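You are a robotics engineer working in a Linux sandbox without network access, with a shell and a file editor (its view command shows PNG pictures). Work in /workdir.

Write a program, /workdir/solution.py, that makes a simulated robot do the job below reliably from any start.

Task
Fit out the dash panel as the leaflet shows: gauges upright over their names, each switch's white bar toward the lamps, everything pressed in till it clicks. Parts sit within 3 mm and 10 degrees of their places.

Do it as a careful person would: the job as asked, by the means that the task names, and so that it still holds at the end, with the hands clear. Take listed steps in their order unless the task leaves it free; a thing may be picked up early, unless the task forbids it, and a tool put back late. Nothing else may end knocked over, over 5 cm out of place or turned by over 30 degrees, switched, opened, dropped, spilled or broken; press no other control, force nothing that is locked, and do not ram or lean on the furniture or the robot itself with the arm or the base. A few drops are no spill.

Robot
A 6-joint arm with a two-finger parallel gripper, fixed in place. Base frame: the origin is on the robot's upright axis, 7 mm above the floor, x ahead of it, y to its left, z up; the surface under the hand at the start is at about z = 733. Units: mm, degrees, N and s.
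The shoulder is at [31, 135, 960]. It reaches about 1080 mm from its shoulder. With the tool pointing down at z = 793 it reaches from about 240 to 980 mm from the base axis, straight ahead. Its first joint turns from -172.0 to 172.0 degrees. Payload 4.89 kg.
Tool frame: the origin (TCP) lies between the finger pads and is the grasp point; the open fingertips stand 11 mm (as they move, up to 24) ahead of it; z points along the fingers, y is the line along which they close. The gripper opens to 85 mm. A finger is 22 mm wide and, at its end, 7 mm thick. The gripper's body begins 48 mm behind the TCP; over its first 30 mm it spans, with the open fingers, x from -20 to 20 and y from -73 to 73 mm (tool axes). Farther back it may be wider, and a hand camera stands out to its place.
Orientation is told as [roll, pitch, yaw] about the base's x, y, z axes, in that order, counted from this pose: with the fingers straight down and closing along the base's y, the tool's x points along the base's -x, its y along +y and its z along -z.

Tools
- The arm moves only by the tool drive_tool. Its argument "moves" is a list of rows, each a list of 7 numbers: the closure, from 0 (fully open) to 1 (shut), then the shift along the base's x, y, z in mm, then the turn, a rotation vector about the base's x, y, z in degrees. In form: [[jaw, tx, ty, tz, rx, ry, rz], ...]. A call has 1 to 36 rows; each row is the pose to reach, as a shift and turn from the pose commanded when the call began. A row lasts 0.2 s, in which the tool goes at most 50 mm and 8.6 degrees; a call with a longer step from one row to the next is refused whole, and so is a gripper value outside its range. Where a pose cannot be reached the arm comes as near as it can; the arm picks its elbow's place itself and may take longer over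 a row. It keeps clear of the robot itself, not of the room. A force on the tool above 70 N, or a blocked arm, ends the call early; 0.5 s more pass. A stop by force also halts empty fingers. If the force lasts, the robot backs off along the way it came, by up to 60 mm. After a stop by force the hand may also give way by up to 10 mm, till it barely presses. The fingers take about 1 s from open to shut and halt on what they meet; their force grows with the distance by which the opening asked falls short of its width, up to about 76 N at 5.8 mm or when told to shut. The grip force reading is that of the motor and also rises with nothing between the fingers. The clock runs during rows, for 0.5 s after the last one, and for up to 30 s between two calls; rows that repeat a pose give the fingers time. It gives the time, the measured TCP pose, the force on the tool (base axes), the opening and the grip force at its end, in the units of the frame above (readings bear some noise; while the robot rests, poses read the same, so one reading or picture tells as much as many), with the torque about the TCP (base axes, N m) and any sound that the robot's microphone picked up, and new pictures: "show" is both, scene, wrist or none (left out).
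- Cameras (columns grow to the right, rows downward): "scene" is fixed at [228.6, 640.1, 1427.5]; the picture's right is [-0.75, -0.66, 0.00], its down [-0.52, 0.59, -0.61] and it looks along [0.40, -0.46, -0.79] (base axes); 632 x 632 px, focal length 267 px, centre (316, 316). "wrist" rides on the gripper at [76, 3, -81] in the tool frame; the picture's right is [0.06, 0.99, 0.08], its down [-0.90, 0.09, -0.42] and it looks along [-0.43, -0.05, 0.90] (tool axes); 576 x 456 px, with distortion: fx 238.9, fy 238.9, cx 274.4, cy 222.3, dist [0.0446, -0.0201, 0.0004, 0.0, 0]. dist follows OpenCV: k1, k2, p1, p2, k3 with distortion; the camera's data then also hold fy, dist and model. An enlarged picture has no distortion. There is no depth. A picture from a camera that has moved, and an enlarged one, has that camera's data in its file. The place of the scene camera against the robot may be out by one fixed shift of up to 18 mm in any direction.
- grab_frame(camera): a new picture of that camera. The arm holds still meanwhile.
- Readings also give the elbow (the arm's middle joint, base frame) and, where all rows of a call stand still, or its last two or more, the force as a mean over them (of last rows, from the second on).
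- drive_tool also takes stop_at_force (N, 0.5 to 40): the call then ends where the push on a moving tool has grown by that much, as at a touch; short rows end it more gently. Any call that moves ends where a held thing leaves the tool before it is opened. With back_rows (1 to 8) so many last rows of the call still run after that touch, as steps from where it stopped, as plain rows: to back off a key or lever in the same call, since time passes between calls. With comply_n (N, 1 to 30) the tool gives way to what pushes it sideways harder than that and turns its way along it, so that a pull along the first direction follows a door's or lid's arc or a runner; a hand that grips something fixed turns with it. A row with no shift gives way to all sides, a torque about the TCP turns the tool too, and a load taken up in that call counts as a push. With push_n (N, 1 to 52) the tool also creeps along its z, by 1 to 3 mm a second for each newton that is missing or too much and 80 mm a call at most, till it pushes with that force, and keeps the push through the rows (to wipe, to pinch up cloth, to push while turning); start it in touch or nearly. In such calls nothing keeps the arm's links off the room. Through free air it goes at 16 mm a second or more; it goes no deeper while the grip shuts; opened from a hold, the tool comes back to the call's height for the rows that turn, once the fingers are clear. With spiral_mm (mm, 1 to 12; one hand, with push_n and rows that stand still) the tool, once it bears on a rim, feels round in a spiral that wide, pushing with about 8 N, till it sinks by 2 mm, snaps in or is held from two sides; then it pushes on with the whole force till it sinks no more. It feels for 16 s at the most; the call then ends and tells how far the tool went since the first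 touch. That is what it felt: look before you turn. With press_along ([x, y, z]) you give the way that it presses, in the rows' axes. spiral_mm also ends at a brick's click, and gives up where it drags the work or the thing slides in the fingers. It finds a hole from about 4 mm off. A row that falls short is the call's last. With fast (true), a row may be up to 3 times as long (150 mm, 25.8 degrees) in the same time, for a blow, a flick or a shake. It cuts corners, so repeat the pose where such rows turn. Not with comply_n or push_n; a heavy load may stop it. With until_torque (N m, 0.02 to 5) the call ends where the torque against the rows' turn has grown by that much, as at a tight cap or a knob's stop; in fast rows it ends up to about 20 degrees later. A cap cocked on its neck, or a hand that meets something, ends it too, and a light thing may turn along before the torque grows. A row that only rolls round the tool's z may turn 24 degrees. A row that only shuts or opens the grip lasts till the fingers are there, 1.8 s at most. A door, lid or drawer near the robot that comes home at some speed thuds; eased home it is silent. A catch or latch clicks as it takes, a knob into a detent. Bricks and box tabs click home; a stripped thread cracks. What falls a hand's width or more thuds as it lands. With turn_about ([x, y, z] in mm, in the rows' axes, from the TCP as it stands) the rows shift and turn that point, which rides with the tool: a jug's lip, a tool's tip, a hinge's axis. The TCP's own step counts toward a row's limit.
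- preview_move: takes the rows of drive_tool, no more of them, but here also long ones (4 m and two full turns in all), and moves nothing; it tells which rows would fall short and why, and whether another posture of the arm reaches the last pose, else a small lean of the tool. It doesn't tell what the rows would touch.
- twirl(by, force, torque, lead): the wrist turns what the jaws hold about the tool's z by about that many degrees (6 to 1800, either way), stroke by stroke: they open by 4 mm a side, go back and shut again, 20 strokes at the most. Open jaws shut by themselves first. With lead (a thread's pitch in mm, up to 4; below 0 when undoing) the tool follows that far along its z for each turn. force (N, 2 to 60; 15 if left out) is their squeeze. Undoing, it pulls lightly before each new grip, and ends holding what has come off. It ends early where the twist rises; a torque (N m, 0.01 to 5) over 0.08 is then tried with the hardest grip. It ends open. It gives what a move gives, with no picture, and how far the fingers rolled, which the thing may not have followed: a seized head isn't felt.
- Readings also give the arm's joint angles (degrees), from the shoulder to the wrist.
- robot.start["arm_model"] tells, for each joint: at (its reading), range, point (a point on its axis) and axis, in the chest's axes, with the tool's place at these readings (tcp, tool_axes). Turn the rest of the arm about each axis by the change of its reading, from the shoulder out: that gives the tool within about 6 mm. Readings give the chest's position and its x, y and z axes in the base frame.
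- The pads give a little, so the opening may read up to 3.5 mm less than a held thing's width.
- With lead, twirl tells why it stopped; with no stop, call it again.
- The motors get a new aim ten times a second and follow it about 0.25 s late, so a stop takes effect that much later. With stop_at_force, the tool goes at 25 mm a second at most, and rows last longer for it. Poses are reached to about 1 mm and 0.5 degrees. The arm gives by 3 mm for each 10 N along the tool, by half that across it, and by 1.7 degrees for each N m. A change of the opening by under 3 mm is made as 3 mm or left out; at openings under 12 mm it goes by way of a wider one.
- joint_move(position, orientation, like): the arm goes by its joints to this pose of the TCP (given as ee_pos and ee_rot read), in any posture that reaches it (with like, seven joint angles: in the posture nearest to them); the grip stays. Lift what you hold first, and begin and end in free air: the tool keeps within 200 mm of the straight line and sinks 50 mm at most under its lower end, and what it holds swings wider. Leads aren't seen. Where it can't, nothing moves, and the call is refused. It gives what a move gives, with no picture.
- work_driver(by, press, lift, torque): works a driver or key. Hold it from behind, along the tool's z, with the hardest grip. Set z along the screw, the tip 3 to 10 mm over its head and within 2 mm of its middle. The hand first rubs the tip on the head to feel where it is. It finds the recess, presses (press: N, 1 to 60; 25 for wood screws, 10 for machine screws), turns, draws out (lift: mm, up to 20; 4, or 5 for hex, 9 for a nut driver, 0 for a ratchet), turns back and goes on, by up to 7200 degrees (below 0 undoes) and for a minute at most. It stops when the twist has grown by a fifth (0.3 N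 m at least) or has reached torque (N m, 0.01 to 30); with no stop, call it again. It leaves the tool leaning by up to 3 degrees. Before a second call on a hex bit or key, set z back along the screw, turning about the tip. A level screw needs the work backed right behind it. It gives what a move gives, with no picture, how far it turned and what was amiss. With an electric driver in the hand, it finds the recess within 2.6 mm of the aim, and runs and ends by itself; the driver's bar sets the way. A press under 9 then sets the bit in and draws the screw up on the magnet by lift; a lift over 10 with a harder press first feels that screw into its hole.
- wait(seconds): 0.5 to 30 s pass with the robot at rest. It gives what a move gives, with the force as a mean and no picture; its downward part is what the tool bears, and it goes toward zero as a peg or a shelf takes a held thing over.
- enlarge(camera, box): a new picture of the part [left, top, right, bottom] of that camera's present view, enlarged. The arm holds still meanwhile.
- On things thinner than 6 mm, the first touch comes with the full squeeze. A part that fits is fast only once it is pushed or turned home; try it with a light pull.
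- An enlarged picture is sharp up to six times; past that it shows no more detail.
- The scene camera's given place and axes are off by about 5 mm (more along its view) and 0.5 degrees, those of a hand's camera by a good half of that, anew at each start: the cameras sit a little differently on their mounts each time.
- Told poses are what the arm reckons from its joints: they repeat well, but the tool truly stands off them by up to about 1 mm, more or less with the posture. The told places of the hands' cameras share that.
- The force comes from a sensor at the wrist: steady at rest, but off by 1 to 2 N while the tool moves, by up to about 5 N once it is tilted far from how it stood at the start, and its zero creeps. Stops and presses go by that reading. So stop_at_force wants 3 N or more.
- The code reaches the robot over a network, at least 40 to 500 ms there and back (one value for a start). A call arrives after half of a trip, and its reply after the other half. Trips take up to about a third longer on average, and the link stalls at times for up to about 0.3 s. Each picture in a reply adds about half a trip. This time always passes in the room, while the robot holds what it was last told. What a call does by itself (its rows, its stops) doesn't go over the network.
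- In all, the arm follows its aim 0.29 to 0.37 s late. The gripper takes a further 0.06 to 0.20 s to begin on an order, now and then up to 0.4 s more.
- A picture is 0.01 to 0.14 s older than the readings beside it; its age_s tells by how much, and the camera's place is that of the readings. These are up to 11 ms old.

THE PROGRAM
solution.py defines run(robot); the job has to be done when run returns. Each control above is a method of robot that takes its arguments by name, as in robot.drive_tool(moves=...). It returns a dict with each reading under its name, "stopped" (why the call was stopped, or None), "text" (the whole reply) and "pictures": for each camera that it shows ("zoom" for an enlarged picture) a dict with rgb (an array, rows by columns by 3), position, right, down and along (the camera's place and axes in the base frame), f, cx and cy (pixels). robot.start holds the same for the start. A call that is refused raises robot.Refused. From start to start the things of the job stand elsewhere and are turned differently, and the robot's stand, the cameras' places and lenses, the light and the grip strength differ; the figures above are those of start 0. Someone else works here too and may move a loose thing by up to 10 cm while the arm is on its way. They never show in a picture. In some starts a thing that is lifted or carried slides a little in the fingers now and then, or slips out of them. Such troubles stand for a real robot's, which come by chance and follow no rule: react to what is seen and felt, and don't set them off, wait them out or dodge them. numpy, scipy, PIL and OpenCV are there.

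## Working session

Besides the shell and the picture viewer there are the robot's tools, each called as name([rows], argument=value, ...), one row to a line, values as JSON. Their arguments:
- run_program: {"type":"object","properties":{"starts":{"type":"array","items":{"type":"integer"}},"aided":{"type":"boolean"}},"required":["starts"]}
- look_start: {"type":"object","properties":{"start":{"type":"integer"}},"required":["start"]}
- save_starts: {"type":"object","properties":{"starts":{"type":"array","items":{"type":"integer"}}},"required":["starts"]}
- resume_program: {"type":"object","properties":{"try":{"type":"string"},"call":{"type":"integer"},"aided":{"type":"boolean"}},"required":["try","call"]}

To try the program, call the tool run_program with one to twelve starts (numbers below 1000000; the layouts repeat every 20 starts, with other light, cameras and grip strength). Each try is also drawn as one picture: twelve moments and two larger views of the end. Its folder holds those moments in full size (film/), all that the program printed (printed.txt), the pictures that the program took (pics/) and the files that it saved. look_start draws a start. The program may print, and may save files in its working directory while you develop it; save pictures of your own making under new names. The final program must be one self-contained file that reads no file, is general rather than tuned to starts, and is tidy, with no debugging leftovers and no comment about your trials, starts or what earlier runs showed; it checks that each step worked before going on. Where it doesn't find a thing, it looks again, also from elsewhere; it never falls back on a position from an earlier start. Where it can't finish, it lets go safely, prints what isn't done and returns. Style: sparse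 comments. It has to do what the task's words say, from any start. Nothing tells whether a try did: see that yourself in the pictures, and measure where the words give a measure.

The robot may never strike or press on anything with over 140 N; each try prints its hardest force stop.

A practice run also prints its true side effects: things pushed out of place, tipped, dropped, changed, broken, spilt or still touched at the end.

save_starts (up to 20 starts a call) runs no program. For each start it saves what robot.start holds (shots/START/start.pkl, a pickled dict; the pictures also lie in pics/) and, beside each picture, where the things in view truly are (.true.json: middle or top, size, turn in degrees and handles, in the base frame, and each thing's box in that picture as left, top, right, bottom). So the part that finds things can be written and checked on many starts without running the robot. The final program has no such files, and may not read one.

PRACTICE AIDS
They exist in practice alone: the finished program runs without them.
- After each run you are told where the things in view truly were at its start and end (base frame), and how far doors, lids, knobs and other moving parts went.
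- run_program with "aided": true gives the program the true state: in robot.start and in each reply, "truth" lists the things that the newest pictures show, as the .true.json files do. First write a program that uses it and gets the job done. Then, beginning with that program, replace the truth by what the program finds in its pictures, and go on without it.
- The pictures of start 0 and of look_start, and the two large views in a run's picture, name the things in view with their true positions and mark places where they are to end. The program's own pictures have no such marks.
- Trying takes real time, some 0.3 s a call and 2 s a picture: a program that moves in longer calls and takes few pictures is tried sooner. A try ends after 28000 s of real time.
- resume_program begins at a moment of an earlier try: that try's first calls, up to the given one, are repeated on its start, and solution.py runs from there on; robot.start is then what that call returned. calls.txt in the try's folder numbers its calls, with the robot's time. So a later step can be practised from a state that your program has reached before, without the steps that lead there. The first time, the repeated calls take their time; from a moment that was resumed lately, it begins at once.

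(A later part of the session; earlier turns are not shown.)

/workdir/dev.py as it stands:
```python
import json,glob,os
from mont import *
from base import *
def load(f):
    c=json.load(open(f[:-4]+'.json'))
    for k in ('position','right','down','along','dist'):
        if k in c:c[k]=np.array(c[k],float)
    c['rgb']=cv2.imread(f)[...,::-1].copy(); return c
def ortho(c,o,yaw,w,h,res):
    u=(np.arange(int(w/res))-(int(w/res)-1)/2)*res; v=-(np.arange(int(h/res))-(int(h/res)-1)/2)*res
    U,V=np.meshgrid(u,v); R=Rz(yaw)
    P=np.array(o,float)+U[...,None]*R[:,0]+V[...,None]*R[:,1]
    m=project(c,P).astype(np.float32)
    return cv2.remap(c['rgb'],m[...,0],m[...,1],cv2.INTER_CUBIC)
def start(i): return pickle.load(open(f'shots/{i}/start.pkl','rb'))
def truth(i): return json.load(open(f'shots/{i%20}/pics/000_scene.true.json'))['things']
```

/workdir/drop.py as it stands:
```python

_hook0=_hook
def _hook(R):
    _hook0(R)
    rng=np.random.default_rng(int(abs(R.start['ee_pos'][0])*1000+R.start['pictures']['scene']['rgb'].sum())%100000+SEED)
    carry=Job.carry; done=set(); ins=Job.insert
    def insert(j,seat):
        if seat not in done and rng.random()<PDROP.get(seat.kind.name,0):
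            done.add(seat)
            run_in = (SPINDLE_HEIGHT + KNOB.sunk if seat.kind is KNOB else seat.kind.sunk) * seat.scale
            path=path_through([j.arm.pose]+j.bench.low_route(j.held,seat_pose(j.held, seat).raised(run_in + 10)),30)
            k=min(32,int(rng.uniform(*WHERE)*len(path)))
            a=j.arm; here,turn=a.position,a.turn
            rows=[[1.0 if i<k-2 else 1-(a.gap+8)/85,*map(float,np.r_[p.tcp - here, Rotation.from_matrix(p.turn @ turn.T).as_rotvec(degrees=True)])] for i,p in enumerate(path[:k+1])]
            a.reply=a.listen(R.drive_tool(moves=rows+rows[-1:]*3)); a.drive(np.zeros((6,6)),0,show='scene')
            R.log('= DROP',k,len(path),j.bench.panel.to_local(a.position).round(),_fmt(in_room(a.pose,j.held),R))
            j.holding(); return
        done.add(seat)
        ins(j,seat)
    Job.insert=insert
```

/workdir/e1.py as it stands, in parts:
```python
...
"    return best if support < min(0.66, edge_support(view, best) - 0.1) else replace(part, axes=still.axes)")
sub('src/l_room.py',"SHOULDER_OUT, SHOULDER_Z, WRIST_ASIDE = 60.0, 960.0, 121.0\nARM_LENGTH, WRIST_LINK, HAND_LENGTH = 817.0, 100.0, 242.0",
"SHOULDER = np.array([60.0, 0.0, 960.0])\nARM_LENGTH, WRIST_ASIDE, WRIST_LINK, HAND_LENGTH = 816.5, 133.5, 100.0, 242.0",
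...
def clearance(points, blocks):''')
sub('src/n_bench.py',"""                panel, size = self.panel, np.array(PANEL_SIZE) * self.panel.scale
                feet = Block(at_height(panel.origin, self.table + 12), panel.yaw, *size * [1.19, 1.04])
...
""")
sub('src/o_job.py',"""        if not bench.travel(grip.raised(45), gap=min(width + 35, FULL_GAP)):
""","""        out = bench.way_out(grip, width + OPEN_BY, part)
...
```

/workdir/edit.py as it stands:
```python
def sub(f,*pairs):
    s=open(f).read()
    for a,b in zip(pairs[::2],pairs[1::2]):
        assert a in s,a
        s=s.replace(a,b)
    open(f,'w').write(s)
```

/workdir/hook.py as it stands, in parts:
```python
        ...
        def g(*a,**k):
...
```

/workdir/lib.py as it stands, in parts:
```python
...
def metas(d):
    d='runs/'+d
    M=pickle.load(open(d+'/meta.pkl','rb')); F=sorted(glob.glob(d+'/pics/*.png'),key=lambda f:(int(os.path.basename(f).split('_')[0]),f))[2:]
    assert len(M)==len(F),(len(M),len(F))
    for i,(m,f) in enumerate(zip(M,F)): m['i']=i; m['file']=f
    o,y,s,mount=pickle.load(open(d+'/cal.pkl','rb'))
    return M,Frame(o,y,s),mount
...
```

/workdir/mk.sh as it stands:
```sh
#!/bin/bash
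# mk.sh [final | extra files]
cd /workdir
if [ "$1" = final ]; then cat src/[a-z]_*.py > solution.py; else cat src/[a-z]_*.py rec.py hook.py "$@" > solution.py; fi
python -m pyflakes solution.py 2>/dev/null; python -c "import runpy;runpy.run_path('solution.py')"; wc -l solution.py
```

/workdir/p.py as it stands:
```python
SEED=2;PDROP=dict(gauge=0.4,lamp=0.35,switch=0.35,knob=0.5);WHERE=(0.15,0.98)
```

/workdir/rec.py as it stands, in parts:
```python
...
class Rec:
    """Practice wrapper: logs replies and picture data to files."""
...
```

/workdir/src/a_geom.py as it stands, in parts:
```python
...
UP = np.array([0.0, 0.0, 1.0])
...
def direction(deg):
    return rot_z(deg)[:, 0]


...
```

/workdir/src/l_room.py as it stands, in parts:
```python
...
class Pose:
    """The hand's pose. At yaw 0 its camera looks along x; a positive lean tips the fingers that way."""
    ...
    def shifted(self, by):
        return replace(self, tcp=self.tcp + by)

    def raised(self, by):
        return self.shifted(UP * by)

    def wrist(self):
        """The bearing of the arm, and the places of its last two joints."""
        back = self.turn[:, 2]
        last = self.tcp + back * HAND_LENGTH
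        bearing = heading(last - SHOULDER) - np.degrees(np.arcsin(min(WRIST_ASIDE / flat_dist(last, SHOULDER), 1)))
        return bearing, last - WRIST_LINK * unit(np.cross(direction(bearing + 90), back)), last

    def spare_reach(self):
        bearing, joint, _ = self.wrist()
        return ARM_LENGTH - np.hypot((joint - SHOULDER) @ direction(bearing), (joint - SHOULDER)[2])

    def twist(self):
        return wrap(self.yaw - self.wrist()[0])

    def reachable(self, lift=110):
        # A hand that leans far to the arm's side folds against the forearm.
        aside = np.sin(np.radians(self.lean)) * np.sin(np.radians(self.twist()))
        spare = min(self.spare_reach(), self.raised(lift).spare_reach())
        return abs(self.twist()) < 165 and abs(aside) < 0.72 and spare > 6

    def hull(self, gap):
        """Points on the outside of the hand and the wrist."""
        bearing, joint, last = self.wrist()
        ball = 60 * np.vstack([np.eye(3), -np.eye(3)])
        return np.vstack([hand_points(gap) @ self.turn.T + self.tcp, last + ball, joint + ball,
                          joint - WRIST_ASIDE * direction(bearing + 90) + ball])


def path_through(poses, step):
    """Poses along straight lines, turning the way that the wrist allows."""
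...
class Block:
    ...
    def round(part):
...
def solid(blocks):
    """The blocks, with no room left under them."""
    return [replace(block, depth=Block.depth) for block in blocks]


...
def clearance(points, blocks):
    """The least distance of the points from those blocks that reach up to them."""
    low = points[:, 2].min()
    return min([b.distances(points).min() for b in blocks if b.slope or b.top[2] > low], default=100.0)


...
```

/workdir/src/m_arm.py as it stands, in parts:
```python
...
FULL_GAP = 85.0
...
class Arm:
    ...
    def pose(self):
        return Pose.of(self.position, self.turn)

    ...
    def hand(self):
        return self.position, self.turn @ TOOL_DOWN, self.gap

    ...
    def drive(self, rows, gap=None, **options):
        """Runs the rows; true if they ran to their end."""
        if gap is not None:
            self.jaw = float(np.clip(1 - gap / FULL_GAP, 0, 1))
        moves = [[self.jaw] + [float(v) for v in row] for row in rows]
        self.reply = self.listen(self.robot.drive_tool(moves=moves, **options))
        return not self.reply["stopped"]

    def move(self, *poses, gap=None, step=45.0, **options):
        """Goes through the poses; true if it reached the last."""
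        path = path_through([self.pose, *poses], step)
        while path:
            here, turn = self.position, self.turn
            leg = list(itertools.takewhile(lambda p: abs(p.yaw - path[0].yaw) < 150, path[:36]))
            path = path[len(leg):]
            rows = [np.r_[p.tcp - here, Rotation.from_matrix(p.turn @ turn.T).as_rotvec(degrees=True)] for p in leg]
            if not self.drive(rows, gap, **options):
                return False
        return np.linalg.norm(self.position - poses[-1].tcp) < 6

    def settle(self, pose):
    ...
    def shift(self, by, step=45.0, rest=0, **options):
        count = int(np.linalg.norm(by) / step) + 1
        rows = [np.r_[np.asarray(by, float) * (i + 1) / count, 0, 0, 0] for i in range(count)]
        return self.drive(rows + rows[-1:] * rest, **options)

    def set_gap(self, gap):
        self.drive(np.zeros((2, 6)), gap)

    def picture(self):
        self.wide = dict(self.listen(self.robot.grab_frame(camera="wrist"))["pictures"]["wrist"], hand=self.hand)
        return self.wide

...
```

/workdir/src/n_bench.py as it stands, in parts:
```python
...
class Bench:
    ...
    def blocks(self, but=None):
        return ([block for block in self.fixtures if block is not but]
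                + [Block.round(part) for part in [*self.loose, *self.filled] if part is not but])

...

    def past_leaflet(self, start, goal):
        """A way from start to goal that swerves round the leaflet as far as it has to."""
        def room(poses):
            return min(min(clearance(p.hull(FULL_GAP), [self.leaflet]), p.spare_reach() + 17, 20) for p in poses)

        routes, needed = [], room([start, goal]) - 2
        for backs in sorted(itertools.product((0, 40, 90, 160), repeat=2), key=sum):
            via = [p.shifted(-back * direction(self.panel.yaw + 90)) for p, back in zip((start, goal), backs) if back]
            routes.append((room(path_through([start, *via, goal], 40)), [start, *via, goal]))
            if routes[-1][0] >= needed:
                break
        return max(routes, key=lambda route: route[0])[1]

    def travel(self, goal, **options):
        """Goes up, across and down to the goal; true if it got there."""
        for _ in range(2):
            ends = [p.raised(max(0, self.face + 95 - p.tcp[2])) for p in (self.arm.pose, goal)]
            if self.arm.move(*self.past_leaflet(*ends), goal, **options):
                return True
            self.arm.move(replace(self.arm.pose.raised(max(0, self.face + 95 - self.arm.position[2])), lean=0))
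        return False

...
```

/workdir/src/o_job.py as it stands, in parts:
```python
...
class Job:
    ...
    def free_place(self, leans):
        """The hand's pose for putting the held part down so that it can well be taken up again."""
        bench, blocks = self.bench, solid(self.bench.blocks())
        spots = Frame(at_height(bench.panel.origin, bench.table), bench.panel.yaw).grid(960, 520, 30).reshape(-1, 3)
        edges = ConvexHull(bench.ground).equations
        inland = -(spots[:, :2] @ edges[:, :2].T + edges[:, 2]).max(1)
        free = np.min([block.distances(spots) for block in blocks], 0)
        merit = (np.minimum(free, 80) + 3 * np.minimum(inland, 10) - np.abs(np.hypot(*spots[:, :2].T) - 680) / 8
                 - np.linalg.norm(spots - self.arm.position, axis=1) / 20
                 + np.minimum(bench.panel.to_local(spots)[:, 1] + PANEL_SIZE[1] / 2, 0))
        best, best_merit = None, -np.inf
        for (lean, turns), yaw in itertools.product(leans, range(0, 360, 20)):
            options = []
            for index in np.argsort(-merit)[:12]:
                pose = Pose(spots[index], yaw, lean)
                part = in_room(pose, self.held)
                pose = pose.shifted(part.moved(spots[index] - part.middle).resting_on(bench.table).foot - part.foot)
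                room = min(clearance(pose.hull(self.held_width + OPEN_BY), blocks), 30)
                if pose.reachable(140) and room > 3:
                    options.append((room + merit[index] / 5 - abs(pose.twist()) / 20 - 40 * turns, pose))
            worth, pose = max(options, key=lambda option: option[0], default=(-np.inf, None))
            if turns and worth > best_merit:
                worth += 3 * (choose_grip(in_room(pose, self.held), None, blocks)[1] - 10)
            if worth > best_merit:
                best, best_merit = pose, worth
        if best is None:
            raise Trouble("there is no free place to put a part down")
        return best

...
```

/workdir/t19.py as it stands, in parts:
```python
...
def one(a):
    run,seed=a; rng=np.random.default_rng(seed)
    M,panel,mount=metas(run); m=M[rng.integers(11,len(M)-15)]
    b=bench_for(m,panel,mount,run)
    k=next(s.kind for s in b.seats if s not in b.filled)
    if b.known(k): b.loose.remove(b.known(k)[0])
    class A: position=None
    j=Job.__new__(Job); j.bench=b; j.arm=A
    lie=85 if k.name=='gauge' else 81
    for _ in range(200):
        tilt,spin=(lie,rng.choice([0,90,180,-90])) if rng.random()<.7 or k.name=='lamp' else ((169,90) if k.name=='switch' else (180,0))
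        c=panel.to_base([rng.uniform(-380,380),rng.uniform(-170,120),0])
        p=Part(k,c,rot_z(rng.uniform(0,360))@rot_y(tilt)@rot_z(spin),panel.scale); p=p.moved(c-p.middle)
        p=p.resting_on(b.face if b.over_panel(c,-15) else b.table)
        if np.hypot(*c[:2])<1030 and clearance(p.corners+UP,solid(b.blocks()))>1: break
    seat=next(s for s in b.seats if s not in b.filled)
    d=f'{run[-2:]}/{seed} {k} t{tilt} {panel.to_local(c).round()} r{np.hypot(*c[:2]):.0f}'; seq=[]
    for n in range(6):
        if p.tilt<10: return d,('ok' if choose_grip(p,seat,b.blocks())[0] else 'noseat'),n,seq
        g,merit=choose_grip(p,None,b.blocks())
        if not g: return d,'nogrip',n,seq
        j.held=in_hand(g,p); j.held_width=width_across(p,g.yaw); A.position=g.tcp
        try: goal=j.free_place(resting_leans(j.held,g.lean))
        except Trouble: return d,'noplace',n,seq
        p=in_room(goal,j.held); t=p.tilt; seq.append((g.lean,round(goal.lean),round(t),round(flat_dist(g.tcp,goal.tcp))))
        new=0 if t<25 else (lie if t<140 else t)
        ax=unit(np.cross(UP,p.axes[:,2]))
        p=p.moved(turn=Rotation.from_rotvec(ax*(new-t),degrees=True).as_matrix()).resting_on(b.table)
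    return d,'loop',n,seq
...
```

```bash
cd /workdir && python - <<'E'
from edit import sub
sub('src/m_arm.py','''            if not self.drive(rows, gap, **options):
                return False
        return np.linalg.norm(self.position - poses[-1].tcp) < 6
''','''            if not self.drive(rows, gap, **options) or np.linalg.norm(self.position - leg[-1].tcp) > 6:
                return False
            path = path_through([self.pose, *path[:1]], step) + path[1:]
        return True
''')
sub('src/l_room.py','''    def reachable(self, lift=110):
        # A hand that leans far to the arm's side folds against the forearm.
        aside = np.sin(np.radians(self.lean)) * np.sin(np.radians(self.twist()))
        spare = min(self.spare_reach(), self.raised(lift).spare_reach())
        return abs(self.twist()) < 165 and abs(aside) < 0.72 and spare > 6
''','''    def folds(self):
        """A hand that leans far to the arm's side folds against the forearm."""
        return abs(np.sin(np.radians(self.lean)) * np.sin(np.radians(self.twist()))) > 0.72

    def reachable(self, lift=110):
        spare = min(self.spare_reach(), self.raised(lift).spare_reach())
        return abs(self.twist()) < 165 and not self.folds() and spare > 6
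''')
sub('src/n_bench.py','''    def past_leaflet(self, start, goal):
        """A way from start to goal that swerves round the leaflet as far as it has to."""
        def room(poses):
            return min(min(clearance(p.hull(FULL_GAP), [self.leaflet]), p.spare_reach() + 17, 20) for p in poses)

        routes, needed = [], room([start, goal]) - 2
        for backs in sorted(itertools.product((0, 40, 90, 160), repeat=2), key=sum):
            via = [p.shifted(-back * direction(self.panel.yaw + 90)) for p, back in zip((start, goal), backs) if back]
''','''    def route(self, start, goal):
        """A way from start to goal that stays within reach and swerves round the leaflet as far as it has to."""
        def room(poses):
            return min(min(clearance(p.hull(FULL_GAP), [self.leaflet]), p.spare_reach() + 17, 20 - 20 * p.folds())
                       for p in poses)

        routes, needed = [], room([start, goal]) - 2
        for upright, *backs in sorted(itertools.product((0, 1), *[(0, 40, 90, 160)] * 2), key=sum):
            via = [Pose(p.tcp - back * direction(self.panel.yaw + 90), p.yaw, 0 if upright else p.lean)
                   for p, back in zip((start, goal), backs) if back or upright]
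''','self.past_leaflet(','self.route(')
sub('src/o_job.py','''                    options.append((room + merit[index] / 5 - abs(pose.twist()) / 20 - 40 * turns, pose))
''','''                    winding = abs(pose.twist()) + abs(pose.twist() - here.twist()) / 2
                    options.append((room + merit[index] / 5 - winding / 20 - 40 * turns, pose))
''','''        bench, blocks = self.bench, solid(self.bench.blocks())
''','''        bench, blocks, here = self.bench, solid(self.bench.blocks()), self.arm.pose
''','np.linalg.norm(spots - self.arm.position, axis=1)','np.linalg.norm(spots - here.tcp, axis=1)')
sub('t19.py','A.position=g.tcp','A.pose=g')
E
cat > x3.py <<'E'
def run(robot):
    R=Rec(robot); a=Arm(R); a.jaw=1.0
    a.shift(-UP*2,rest=1); print(a.force)
    a.set_gap(34); print(a.force,a.gap); a.shift(UP*45,step=15); a.picture(); a.set_gap(0); print(a.gap)
E
./mk.sh x3.py
```

```text
1749 solution.py
```

resume_program(try="027_start56", call=129)

```text
start 56: the program ran to its end; ended at 245 s after 5 calls; force stops 0; side effects: dp green is still touched; picture: runs/028_start56/film.png
truly, at the start (base frame, mm): fuel gauge middle [758.0, 506.0, 763.0], turned -63.0 degrees; oil gauge middle [925.0, 332.0, 769.0], turned -95.0 degrees; water gauge middle [743.0, 420.0, 767.0], turned -77.0 degrees; volts gauge middle [875.0, 489.0, 765.0], turned -110.0 degrees; blue warning lamp middle [789.0, -222.0, 769.0], turned 176.0 degrees; orange warning lamp middle [776.0, -270.0, 769.0], turned -172.0 degrees; black rocker switch middle [607.0, -31.0, 760.0], turned -73.0 degrees; black rocker switch middle [725.0, -143.0, 760.0], turned -101.0 degrees; red rocker switch middle [575.0, -184.0, 760.0], turned -69.0 degrees;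 black rocker switch middle [646.0, -135.0, 760.0], turned -61.0 degrees; black rocker switch middle [640.0, -272.0, 760.0], turned -104.0 degrees; cream knob middle [645.0, 407.0, 754.0], turned -94.0 degrees; cream knob middle [592.0, 463.0, 754.0], turned -91.0 degrees; lamp block middle [795.0, -199.0, 753.0], turned -105.0 degrees
truly, at the end (base frame, mm): fuel gauge middle [821.0, 236.0, 799.0], turned -97.0 degrees; oil gauge middle [812.0, 160.0, 793.0], turned -95.0 degrees; water gauge middle [803.0, 83.0, 795.0], turned -97.0 degrees; volts gauge middle [794.0, 6.0, 797.0], turned -96.0 degrees; green warning lamp middle [734.0, 432.0, 804.0], turned -130.0 degrees; black rocker switch middle [607.0, -31.0, 760.0], turned -73.0 degrees; black rocker switch middle [725.0, -143.0, 760.0], turned -101.0 degrees; red rocker switch middle [575.0, -184.0, 760.0], turned -69.0 degrees; black rocker switch middle [646.0, -135.0, 760.0], turned -61.0 degrees; cream knob middle [645.0, 407.0, 754.0], turned -94.0 degrees; cream knob middle [592.0, 463.0, 754.0], turned -91.0 degrees
[-0.3 -0.1  4.2]
[0.25 0.17 0.22] 34.4
20.8
```

```bash
cd /workdir && python - <<'E'
from lib import *
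M,panel,mount=metas('027_start56')
a=cv2.imread(sorted(glob.glob('runs/028_start56/pics/*wrist.png'))[-1]); b=cv2.imread(M[41]['file']); 
cv2.imwrite('v/a.png',np.hstack([a,b])[150:,:])
for i in (34,41,48):
    m=M[i]; t=[t for t in m['truth'] if 'green warn' in t['name']]
    if t: print(i,((t[0]['centre']-m['hand'][0])@m['hand'][1]).round(1),m['hand'][2],t[0]['tilt'])
E
```

```text
41 [-0.4 32.6 14.2] 85.2 0
48 [-0.5 32.7 15.3] 85.2 4
```

View /workdir/v/a.png

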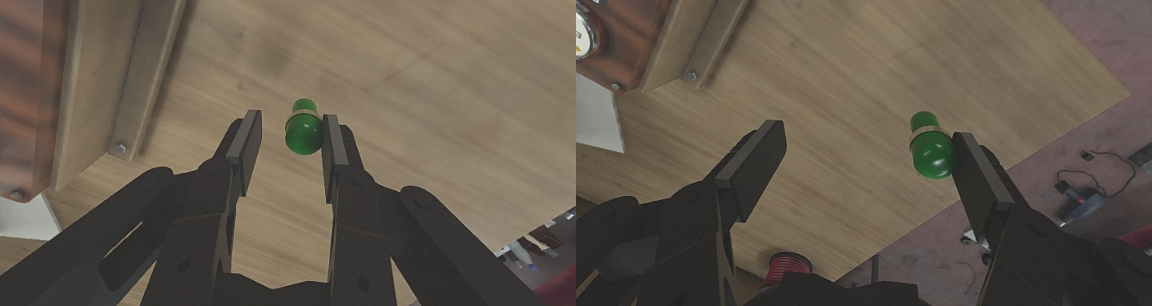

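```bash
cd /workdir && cat > x3.py <<'E'
def run(robot):
    R=Rec(robot); a=Arm(R); a.jaw=1.0
    def where(tag):
        a.picture(); t=[t for t in R.truth if 'green warn' in t['name']][0]
        print(tag,((t['centre']-a.hand[0])@a.hand[1]).round(1),t['tilt'],a.force,a.gap)
    a.set_gap(34); where('open')
    a.shift(-UP*6,step=2,stop_at_force=5); where('down')
    a.set_gap(44); where('wider')
    a.shift(UP*20,step=15); where('up')
E
./mk.sh x3.py
```

```text
1754 solution.py
```

resume_program(try="027_start56", call=129, aided=true)

```text
start 56: the program ran to its end; ended at 244 s after 8 calls; force stops 0; side effects: dp green is still touched; picture: runs/029_start56/film.png
truly, at the start (base frame, mm): fuel gauge middle [758.0, 506.0, 763.0], turned -63.0 degrees; oil gauge middle [925.0, 332.0, 769.0], turned -95.0 degrees; water gauge middle [743.0, 420.0, 767.0], turned -77.0 degrees; volts gauge middle [875.0, 489.0, 765.0], turned -110.0 degrees; blue warning lamp middle [789.0, -222.0, 769.0], turned 176.0 degrees; orange warning lamp middle [776.0, -270.0, 769.0], turned -172.0 degrees; black rocker switch middle [607.0, -31.0, 760.0], turned -73.0 degrees; black rocker switch middle [725.0, -143.0, 760.0], turned -101.0 degrees; red rocker switch middle [575.0, -184.0, 760.0], turned -69.0 degrees; black rocker switch middle [646.0, -135.0, 760.0], turned -61.0 degrees; black rocker switch middle [640.0, -272.0, 760.0], turned -104.0 degrees; cream knob middle [645.0, 407.0, 754.0], turned -94.0 degrees; cream knob middle [592.0, 463.0, 754.0], turned -91.0 degrees; lamp block middle [795.0, -199.0, 753.0], turned -105.0 degrees
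truly, at the end (base frame, mm): fuel gauge middle [821.0, 236.0, 799.0], turned -97.0 degrees; oil gauge middle [812.0, 160.0, 793.0], turned -95.0 degrees; water gauge middle [803.0, 83.0, 795.0], turned -97.0 degrees; volts gauge middle [794.0, 6.0, 797.0], turned -96.0 degrees; green warning lamp middle [730.0, 443.0, 781.0], turned -130.0 degrees; black rocker switch middle [607.0, -31.0, 760.0], turned -73.0 degrees; black rocker switch middle [725.0, -143.0, 760.0], turned -101.0 degrees; black rocker switch middle [646.0, -135.0, 760.0], turned -61.0 degrees; cream knob middle [645.0, 407.0, 754.0], turned -94.0 degrees; cream knob middle [592.0, 463.0, 754.0], turned -91.0 degrees
open [-0.7  7.4 26.1] 0 [0.24 0.58 0.18] 34.4
down [-0.4  7.7 26.2] 1 [0.4 0.3 0.5] 34.4
wider [-0.4 12.7 24.9] 0 [ 0.24  0.72 -0.06] 44.3
up [-0.6 12.  25.4] 0 [0.4 0.9 0. ] 44.3
```

```bash
cd /workdir && cat > x3.py <<'E'
def run(robot):
    R=Rec(robot); a=Arm(R); a.jaw=1.0
    def where(tag):
        a.picture(); t=[t for t in R.truth if 'green warn' in t['name']][0]
        print(tag,((t['centre']-a.hand[0])@a.hand[1]).round(1),t['tilt'],a.force,a.gap)
    a.set_gap(27); where('open')
    a.shift(-UP*6,step=2,rest=1); where('down')
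    a.set_gap(40); where('wider')
    a.shift(UP*26,step=15); where('up')
E
./mk.sh x3.py
```

```text
1754 solution.py
```

resume_program(try="027_start56", call=129, aided=true)

```text
start 56: the program ran to its end; ended at 245 s after 8 calls; force stops 0; side effects: dp green is still touched; picture: runs/030_start56/film.png
truly, at the start (base frame, mm): fuel gauge middle [758.0, 506.0, 763.0], turned -63.0 degrees; oil gauge middle [925.0, 332.0, 769.0], turned -95.0 degrees; water gauge middle [743.0, 420.0, 767.0], turned -77.0 degrees; volts gauge middle [875.0, 489.0, 765.0], turned -110.0 degrees; blue warning lamp middle [789.0, -222.0, 769.0], turned 176.0 degrees; orange warning lamp middle [776.0, -270.0, 769.0], turned -172.0 degrees; black rocker switch middle [607.0, -31.0, 760.0], turned -73.0 degrees; black rocker switch middle [725.0, -143.0, 760.0], turned -101.0 degrees; red rocker switch middle [575.0, -184.0, 760.0], turned -69.0 degrees; black rocker switch middle [646.0, -135.0, 760.0], turned -61.0 degrees; black rocker switch middle [640.0, -272.0, 760.0], turned -104.0 degrees; cream knob middle [645.0, 407.0, 754.0], turned -94.0 degrees; cream knob middle [592.0, 463.0, 754.0], turned -91.0 degrees; lamp block middle [795.0, -199.0, 753.0], turned -105.0 degrees
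truly, at the end (base frame, mm): fuel gauge middle [821.0, 236.0, 799.0], turned -97.0 degrees; oil gauge middle [812.0, 160.0, 793.0], turned -95.0 degrees; water gauge middle [803.0, 83.0, 795.0], turned -97.0 degrees; volts gauge middle [794.0, 6.0, 797.0], turned -96.0 degrees; green warning lamp middle [731.0, 442.0, 782.0], turned -130.0 degrees; black rocker switch middle [607.0, -31.0, 760.0], turned -73.0 degrees; black rocker switch middle [725.0, -143.0, 760.0], turned -101.0 degrees; black rocker switch middle [646.0, -135.0, 760.0], turned -61.0 degrees; cream knob middle [645.0, 407.0, 754.0], turned -94.0 degrees; cream knob middle [592.0, 463.0, 754.0], turned -91.0 degrees
open [-0.9  3.8 26.9] 0 [0.28 0.29 0.18] 27.3
down [-0.7  3.  26.7] 2 [-2.6  1.4 11.3] 27.6
wider [-0.8  9.5 25.8] 1 [0.37 0.21 0.37] 40.3
up [-0.2 10.  26.1] 1 [-0.1  0.4  0. ] 40.3
```

```bash
cd /workdir && grep -n "def route" src/n_bench.py && cat > x3.py <<'E'
def run(robot):
    R=Rec(robot); a=Arm(R); a.jaw=1.0
    def where(tag):
        a.picture(); t=[t for t in R.truth if 'green warn' in t['name']][0]
        print(tag,((t['centre']-a.hand[0])@a.hand[1]).round(1),t['tilt'],a.force,a.gap)
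    a.set_gap(34); a.shift(UP*8); where('open')
    a.set_gap(19); where('soft grip')
    a.shift(-UP*10,step=2,stop_at_force=4); a.set_gap(34); where('reopened')
    a.shift(-UP*10,step=2,rest=1); where('down')
    a.shift(UP*26,step=15); where('up')
E
./mk.sh x3.py
```

```text
62:    def route(self, start, goal):
1755 solution.py
```

resume_program(try="027_start56", call=129, aided=true)

```text
start 56: the program ran to its end; ended at 249 s after 12 calls; force stops 0; side effects: dp green is still touched; picture: runs/031_start56/film.png
truly, at the start (base frame, mm): fuel gauge middle [758.0, 506.0, 763.0], turned -63.0 degrees; oil gauge middle [925.0, 332.0, 769.0], turned -95.0 degrees; water gauge middle [743.0, 420.0, 767.0], turned -77.0 degrees; volts gauge middle [875.0, 489.0, 765.0], turned -110.0 degrees; blue warning lamp middle [789.0, -222.0, 769.0], turned 176.0 degrees; orange warning lamp middle [776.0, -270.0, 769.0], turned -172.0 degrees; black rocker switch middle [607.0, -31.0, 760.0], turned -73.0 degrees; black rocker switch middle [725.0, -143.0, 760.0], turned -101.0 degrees; red rocker switch middle [575.0, -184.0, 760.0], turned -69.0 degrees; black rocker switch middle [646.0, -135.0, 760.0], turned -61.0 degrees; black rocker switch middle [640.0, -272.0, 760.0], turned -104.0 degrees; cream knob middle [645.0, 407.0, 754.0], turned -94.0 degrees; cream knob middle [592.0, 463.0, 754.0], turned -91.0 degrees; lamp block middle [795.0, -199.0, 753.0], turned -105.0 degrees
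truly, at the end (base frame, mm): fuel gauge middle [821.0, 236.0, 799.0], turned -97.0 degrees; oil gauge middle [812.0, 160.0, 793.0], turned -95.0 degrees; water gauge middle [803.0, 83.0, 795.0], turned -97.0 degrees; volts gauge middle [794.0, 6.0, 797.0], turned -96.0 degrees; green warning lamp middle [732.0, 439.0, 778.0], turned -130.0 degrees; black rocker switch middle [607.0, -31.0, 760.0], turned -73.0 degrees; black rocker switch middle [725.0, -143.0, 760.0], turned -101.0 degrees; black rocker switch middle [646.0, -135.0, 760.0], turned -61.0 degrees; cream knob middle [645.0, 407.0, 754.0], turned -94.0 degrees; cream knob middle [592.0, 463.0, 754.0], turned -91.0 degrees
open [-0.5  7.1 26. ] 0 [ 0.3  0.7 -0.5] 34.4
soft grip [-0.8 -0.4 27. ] 0 [ 0.14  0.72 -0.36] 20.8
reopened [-1.   7.2 26.2] 0 [0.3  0.23 0.22] 34.1
down [-0.9  4.8 25.5] 0 [-5.   3.6 15.4] 34.7
up [-0.9  7.4 27. ] 1 [-0.2  0.5 -0.2] 34.1
```

```bash
cd /workdir && awk 'length>120{print FILENAME": "FNR}' src/*.py; python t19.py 80; ./mk.sh p.py drop.py
```

```text
[(('ok', 1, True), 48), (('ok', 2, False), 16), (('ok', 2, True), 14), (('ok', 3, False), 2)]
23/7 cream knob t180 [-376.   68.    0.] r967 ok 3 [(-52, 36, 92, 72), (8, -1, 90, 604), (-45, 36, 0, 35)]
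18/35 green gauge t180 [-256.  114.    0.] r966 ok 3 [(29, -60, 91, 132), (8, 3, 90, 32), (22, -60, 3, 14)]
1766 solution.py
```

run_program(starts=[54,57,58,59], aided=true)

```text
start 54: the program ran to its end; ended at 1271 s after 639 calls; force stops 0; side effects: none; picture: runs/032_start54/film.png
truly, at the start (base frame, mm): fuel gauge middle [930.0, 487.0, 761.0], turned -75.0 degrees; oil gauge middle [760.0, 523.0, 767.0], turned -96.0 degrees; water gauge middle [787.0, 376.0, 765.0], turned -98.0 degrees; volts gauge middle [908.0, 393.0, 763.0], turned -113.0 degrees; green warning lamp middle [753.0, -169.0, 767.0], turned -67.0 degrees; red warning lamp middle [761.0, -123.0, 767.0], turned -37.0 degrees; blue warning lamp middle [746.0, -216.0, 767.0], turned 25.0 degrees; orange warning lamp middle [738.0, -262.0, 767.0], turned -114.0 degrees; black rocker switch middle [691.0, -94.0, 758.0], turned -84.0 degrees; black rocker switch middle [641.0, 344.0, 758.0], turned 87.0 degrees; red rocker switch middle [663.0, -158.0, 758.0], turned 55.0 degrees; black rocker switch middle [610.0, -54.0, 758.0], turned -87.0 degrees; black rocker switch middle [540.0, -47.0, 758.0], turned -60.0 degrees; cream knob middle [625.0, -250.0, 752.0], turned -127.0 degrees; cream knob middle [712.0, 373.0, 752.0], turned -85.0 degrees; lamp block middle [750.0, -193.0, 752.0], turned -99.0 degrees
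truly, at the end (base frame, mm): fuel gauge middle [815.0, 240.0, 795.0], turned -94.0 degrees; oil gauge middle [807.0, 167.0, 790.0], turned -96.0 degrees; water gauge middle [799.0, 95.0, 792.0], turned -96.0 degrees; volts gauge middle [791.0, 22.0, 793.0], turned -96.0 degrees; green warning lamp middle [747.0, 216.0, 803.0], turned -10.0 degrees; red warning lamp middle [741.0, 164.0, 803.0], turned 13.0 degrees; blue warning lamp middle [736.0, 112.0, 803.0], turned 79.0 degrees; orange warning lamp middle [730.0, 60.0, 803.0], turned -91.0 degrees; black rocker switch middle [698.0, 186.0, 802.0], turned -96.0 degrees; black rocker switch middle [689.0, 100.0, 802.0], turned -96.0 degrees; red rocker switch middle [694.0, 143.0, 802.0], turned -96.0 degrees; black rocker switch middle [684.0, 57.0, 802.0], turned -96.0 degrees; black rocker switch middle [703.0, 229.0, 802.0], turned -96.0 degrees; cream knob middle [715.0, 274.0, 817.0], turned -114.0 degrees; cream knob middle [686.0, 10.0, 817.0], turned -108.0 degrees; leaflet middle [1026.0, -6.0, 878.0], turned -82.0 degrees
The panel is fitted out and every part clicked.

start 57: the program ran to its end; ended at 1359 s after 623 calls; force stops 0; side effects: none; picture: runs/032_start57/film.png
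truly, at the start (base frame, mm): fuel gauge middle [762.0, 529.0, 762.0], turned -98.0 degrees; oil gauge middle [880.0, 270.0, 768.0], turned -134.0 degrees; water gauge middle [883.0, 434.0, 766.0], turned -117.0 degrees; volts gauge middle [695.0, 381.0, 764.0], turned -124.0 degrees; green warning lamp middle [771.0, -152.0, 767.0], turned -175.0 degrees; red warning lamp middle [754.0, -250.0, 767.0], turned 95.0 degrees; blue warning lamp middle [763.0, -201.0, 767.0], turned -160.0 degrees; orange warning lamp middle [746.0, -298.0, 767.0], turned 8.0 degrees; black rocker switch middle [665.0, -135.0, 758.0], turned -60.0 degrees; black rocker switch middle [638.0, -335.0, 758.0], turned -34.0 degrees; red rocker switch middle [681.0, -194.0, 758.0], turned -131.0 degrees; black rocker switch middle [563.0, -99.0, 758.0], turned -36.0 degrees; black rocker switch middle [564.0, -162.0, 758.0], turned -85.0 degrees; cream knob middle [598.0, 391.0, 752.0], turned -60.0 degrees; cream knob middle [624.0, 493.0, 752.0], turned -91.0 degrees; lamp block middle [758.0, -225.0, 751.0], turned -100.0 degrees
truly, at the end (base frame, mm): fuel gauge middle [793.0, 239.0, 797.0], turned -96.0 degrees; oil gauge middle [786.0, 162.0, 792.0], turned -95.0 degrees; water gauge middle [778.0, 85.0, 793.0], turned -95.0 degrees; volts gauge middle [770.0, 8.0, 796.0], turned -96.0 degrees; green warning lamp middle [722.0, 213.0, 805.0], turned 175.0 degrees; red warning lamp middle [716.0, 158.0, 805.0], turned -50.0 degrees; blue warning lamp middle [711.0, 102.0, 805.0], turned -136.0 degrees; orange warning lamp middle [706.0, 47.0, 805.0], turned 31.0 degrees; black rocker switch middle [662.0, 89.0, 805.0], turned -95.0 degrees; black rocker switch middle [675.0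, 225.0, 805.0], turned -96.0 degrees; red rocker switch middle [666.0, 135.0, 805.0], turned -96.0 degrees; black rocker switch middle [658.0, 44.0, 805.0], turned -95.0 degrees; black rocker switch middle [671.0, 180.0, 805.0], turned -95.0 degrees; cream knob middle [660.0, -6.0, 821.0], turned -87.0 degrees; cream knob middle [687.0, 274.0, 821.0], turned 49.0 degrees; leaflet middle [964.0, -21.0, 867.0], turned -105.0 degrees
The panel is fitted out and every part clicked.

start 58: the program ran to its end; ended at 1182 s after 521 calls; force stops 0; side effects: none; picture: runs/032_start58/film.png
truly, at the start (base frame, mm): fuel gauge middle [722.0, 497.0, 750.0], turned -98.0 degrees; oil gauge middle [813.0, 400.0, 756.0], turned -119.0 degrees; water gauge middle [719.0, 384.0, 754.0], turned -93.0 degrees; volts gauge middle [935.0, 515.0, 752.0], turned -103.0 degrees; green warning lamp middle [803.0, -261.0, 756.0], turned -4.0 degrees; red warning lamp middle [820.0, -216.0, 756.0], turned -120.0 degrees; blue warning lamp middle [837.0, -171.0, 756.0], turned 19.0 degrees; orange warning lamp middle [853.0, -125.0, 756.0], turned -49.0 degrees; black rocker switch middle [686.0, -117.0, 747.0], turned -89.0 degrees; black rocker switch middle [655.0, -195.0, 747.0], turned -41.0 degrees; red rocker switch middle [588.0, -140.0, 747.0], turned -71.0 degrees; black rocker switch middle [577.0, -238.0, 747.0], turned -105.0 degrees; black rocker switch middle [589.0, 387.0, 747.0], turned 156.0 degrees; cream knob middle [706.0, -193.0, 741.0], turned -114.0 degrees; cream knob middle [672.0, 471.0, 741.0], turned -114.0 degrees; lamp block middle [828.0, -193.0, 740.0], turned -110.0 degrees
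truly, at the end (base frame, mm): fuel gauge middle [819.0, 239.0, 785.0], turned -94.0 degrees; oil gauge middle [812.0, 164.0, 779.0], turned -94.0 degrees; water gauge middle [805.0, 89.0, 781.0], turned -95.0 degrees; volts gauge middle [797.0, 14.0, 783.0], turned -92.0 degrees; green warning lamp middle [750.0, 213.0, 793.0], turned 60.0 degrees; red warning lamp middle [745.0, 160.0, 793.0], turned -56.0 degrees; blue warning lamp middle [739.0, 106.0, 793.0], turned 84.0 degrees; orange warning lamp middle [734.0, 52.0, 793.0], turned -34.0 degrees; black rocker switch middle [691.0, 93.0, 792.0], turned -95.0 degrees; black rocker switch middle [687.0, 49.0, 792.0], turned -96.0 degrees; red rocker switch middle [696.0, 137.0, 792.0], turned -96.0 degrees; black rocker switch middle [700.0, 181.0, 792.0], turned -96.0 degrees; black rocker switch middle [704.0, 226.0, 792.0], turned -96.0 degrees; cream knob middle [689.0, 0.0, 808.0], turned -89.0 degrees; cream knob middle [716.0, 273.0, 808.0], turned -139.0 degrees; leaflet middle [1010.0, 132.0, 861.0], turned -90.0 degrees
The panel is fitted out and every part clicked.

start 59: the program ran to its end; ended at 680 s after 397 calls; force stops 0; side effects: none; picture: runs/032_start59/film.png
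truly, at the start (base frame, mm): fuel gauge middle [590.0, 637.0, 754.0], turned -69.0 degrees; oil gauge middle [623.0, 483.0, 760.0], turned -159.0 degrees; water gauge middle [743.0, 478.0, 758.0], turned -63.0 degrees; volts gauge middle [843.0, 482.0, 756.0], turned -70.0 degrees; green warning lamp middle [793.0, -17.0, 760.0], turned 39.0 degrees; red warning lamp middle [780.0, -110.0, 760.0], turned -129.0 degrees; blue warning lamp middle [787.0, -63.0, 760.0], turned 115.0 degrees; orange warning lamp middle [800.0, 30.0, 760.0], turned 139.0 degrees; black rocker switch middle [712.0, -50.0, 751.0], turned -92.0 degrees; black rocker switch middle [573.0, 33.0, 751.0], turned -81.0 degrees; red rocker switch middle [556.0, -16.0, 751.0], turned 62.0 degrees; black rocker switch middle [638.0, -50.0, 751.0], turned -5.0 degrees; black rocker switch middle [674.0, -94.0, 751.0], turned 119.0 degrees; cream knob middle [488.0, 409.0, 745.0], turned -62.0 degrees; cream knob middle [539.0, 469.0, 745.0], turned -53.0 degrees
truly, at the end (base frame, mm): fuel gauge middle [746.0, 361.0, 788.0], turned -86.0 degrees; oil gauge middle [751.0, 288.0, 783.0], turned -86.0 degrees; water gauge middle [757.0, 215.0, 785.0], turned -85.0 degrees; volts gauge middle [763.0, 141.0, 786.0], turned -87.0 degrees; green warning lamp middle [683.0, 325.0, 796.0], turned 103.0 degrees; red warning lamp middle [687.0, 273.0, 796.0], turned -62.0 degrees; blue warning lamp middle [691.0, 220.0, 796.0], turned 139.0 degrees; orange warning lamp middle [695.0, 167.0, 796.0], turned 153.0 degrees; black rocker switch middle [641.0, 286.0, 795.0], turned -85.0 degrees; black rocker switch middle [651.0, 156.0, 795.0], turned -85.0 degrees; red rocker switch middle [644.0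, 243.0, 795.0], turned -86.0 degrees; black rocker switch middle [638.0, 329.0, 795.0], turned -85.0 degrees; black rocker switch middle [648.0, 200.0, 795.0], turned -86.0 degrees; cream knob middle [661.0, 110.0, 810.0], turned -87.0 degrees; cream knob middle [641.0, 377.0, 810.0], turned -69.0 degrees; leaflet middle [979.0, 129.0, 877.0], turned -74.0 degrees
The panel is fitted out and every part clicked.
```

```bash
cd /workdir && cat mk.sh && ./mk.sh final && wc -l solution.py && python -m pyflakes solution.py; grep -n "truth\|open(\|pickle\|hook\|imwrite\|\.save" solution.py
```

```text
#!/bin/bash
# mk.sh [final | extra files]
cd /workdir
if [ "$1" = final ]; then cat src/[a-z]_*.py > solution.py; else cat src/[a-z]_*.py rec.py hook.py "$@" > solution.py; fi
python -m pyflakes solution.py 2>/dev/null; python -c "import runpy;runpy.run_path('solution.py')"; wc -l solution.py
1663 solution.py
1663 solution.py
python3.13: No module named pyflakes
```

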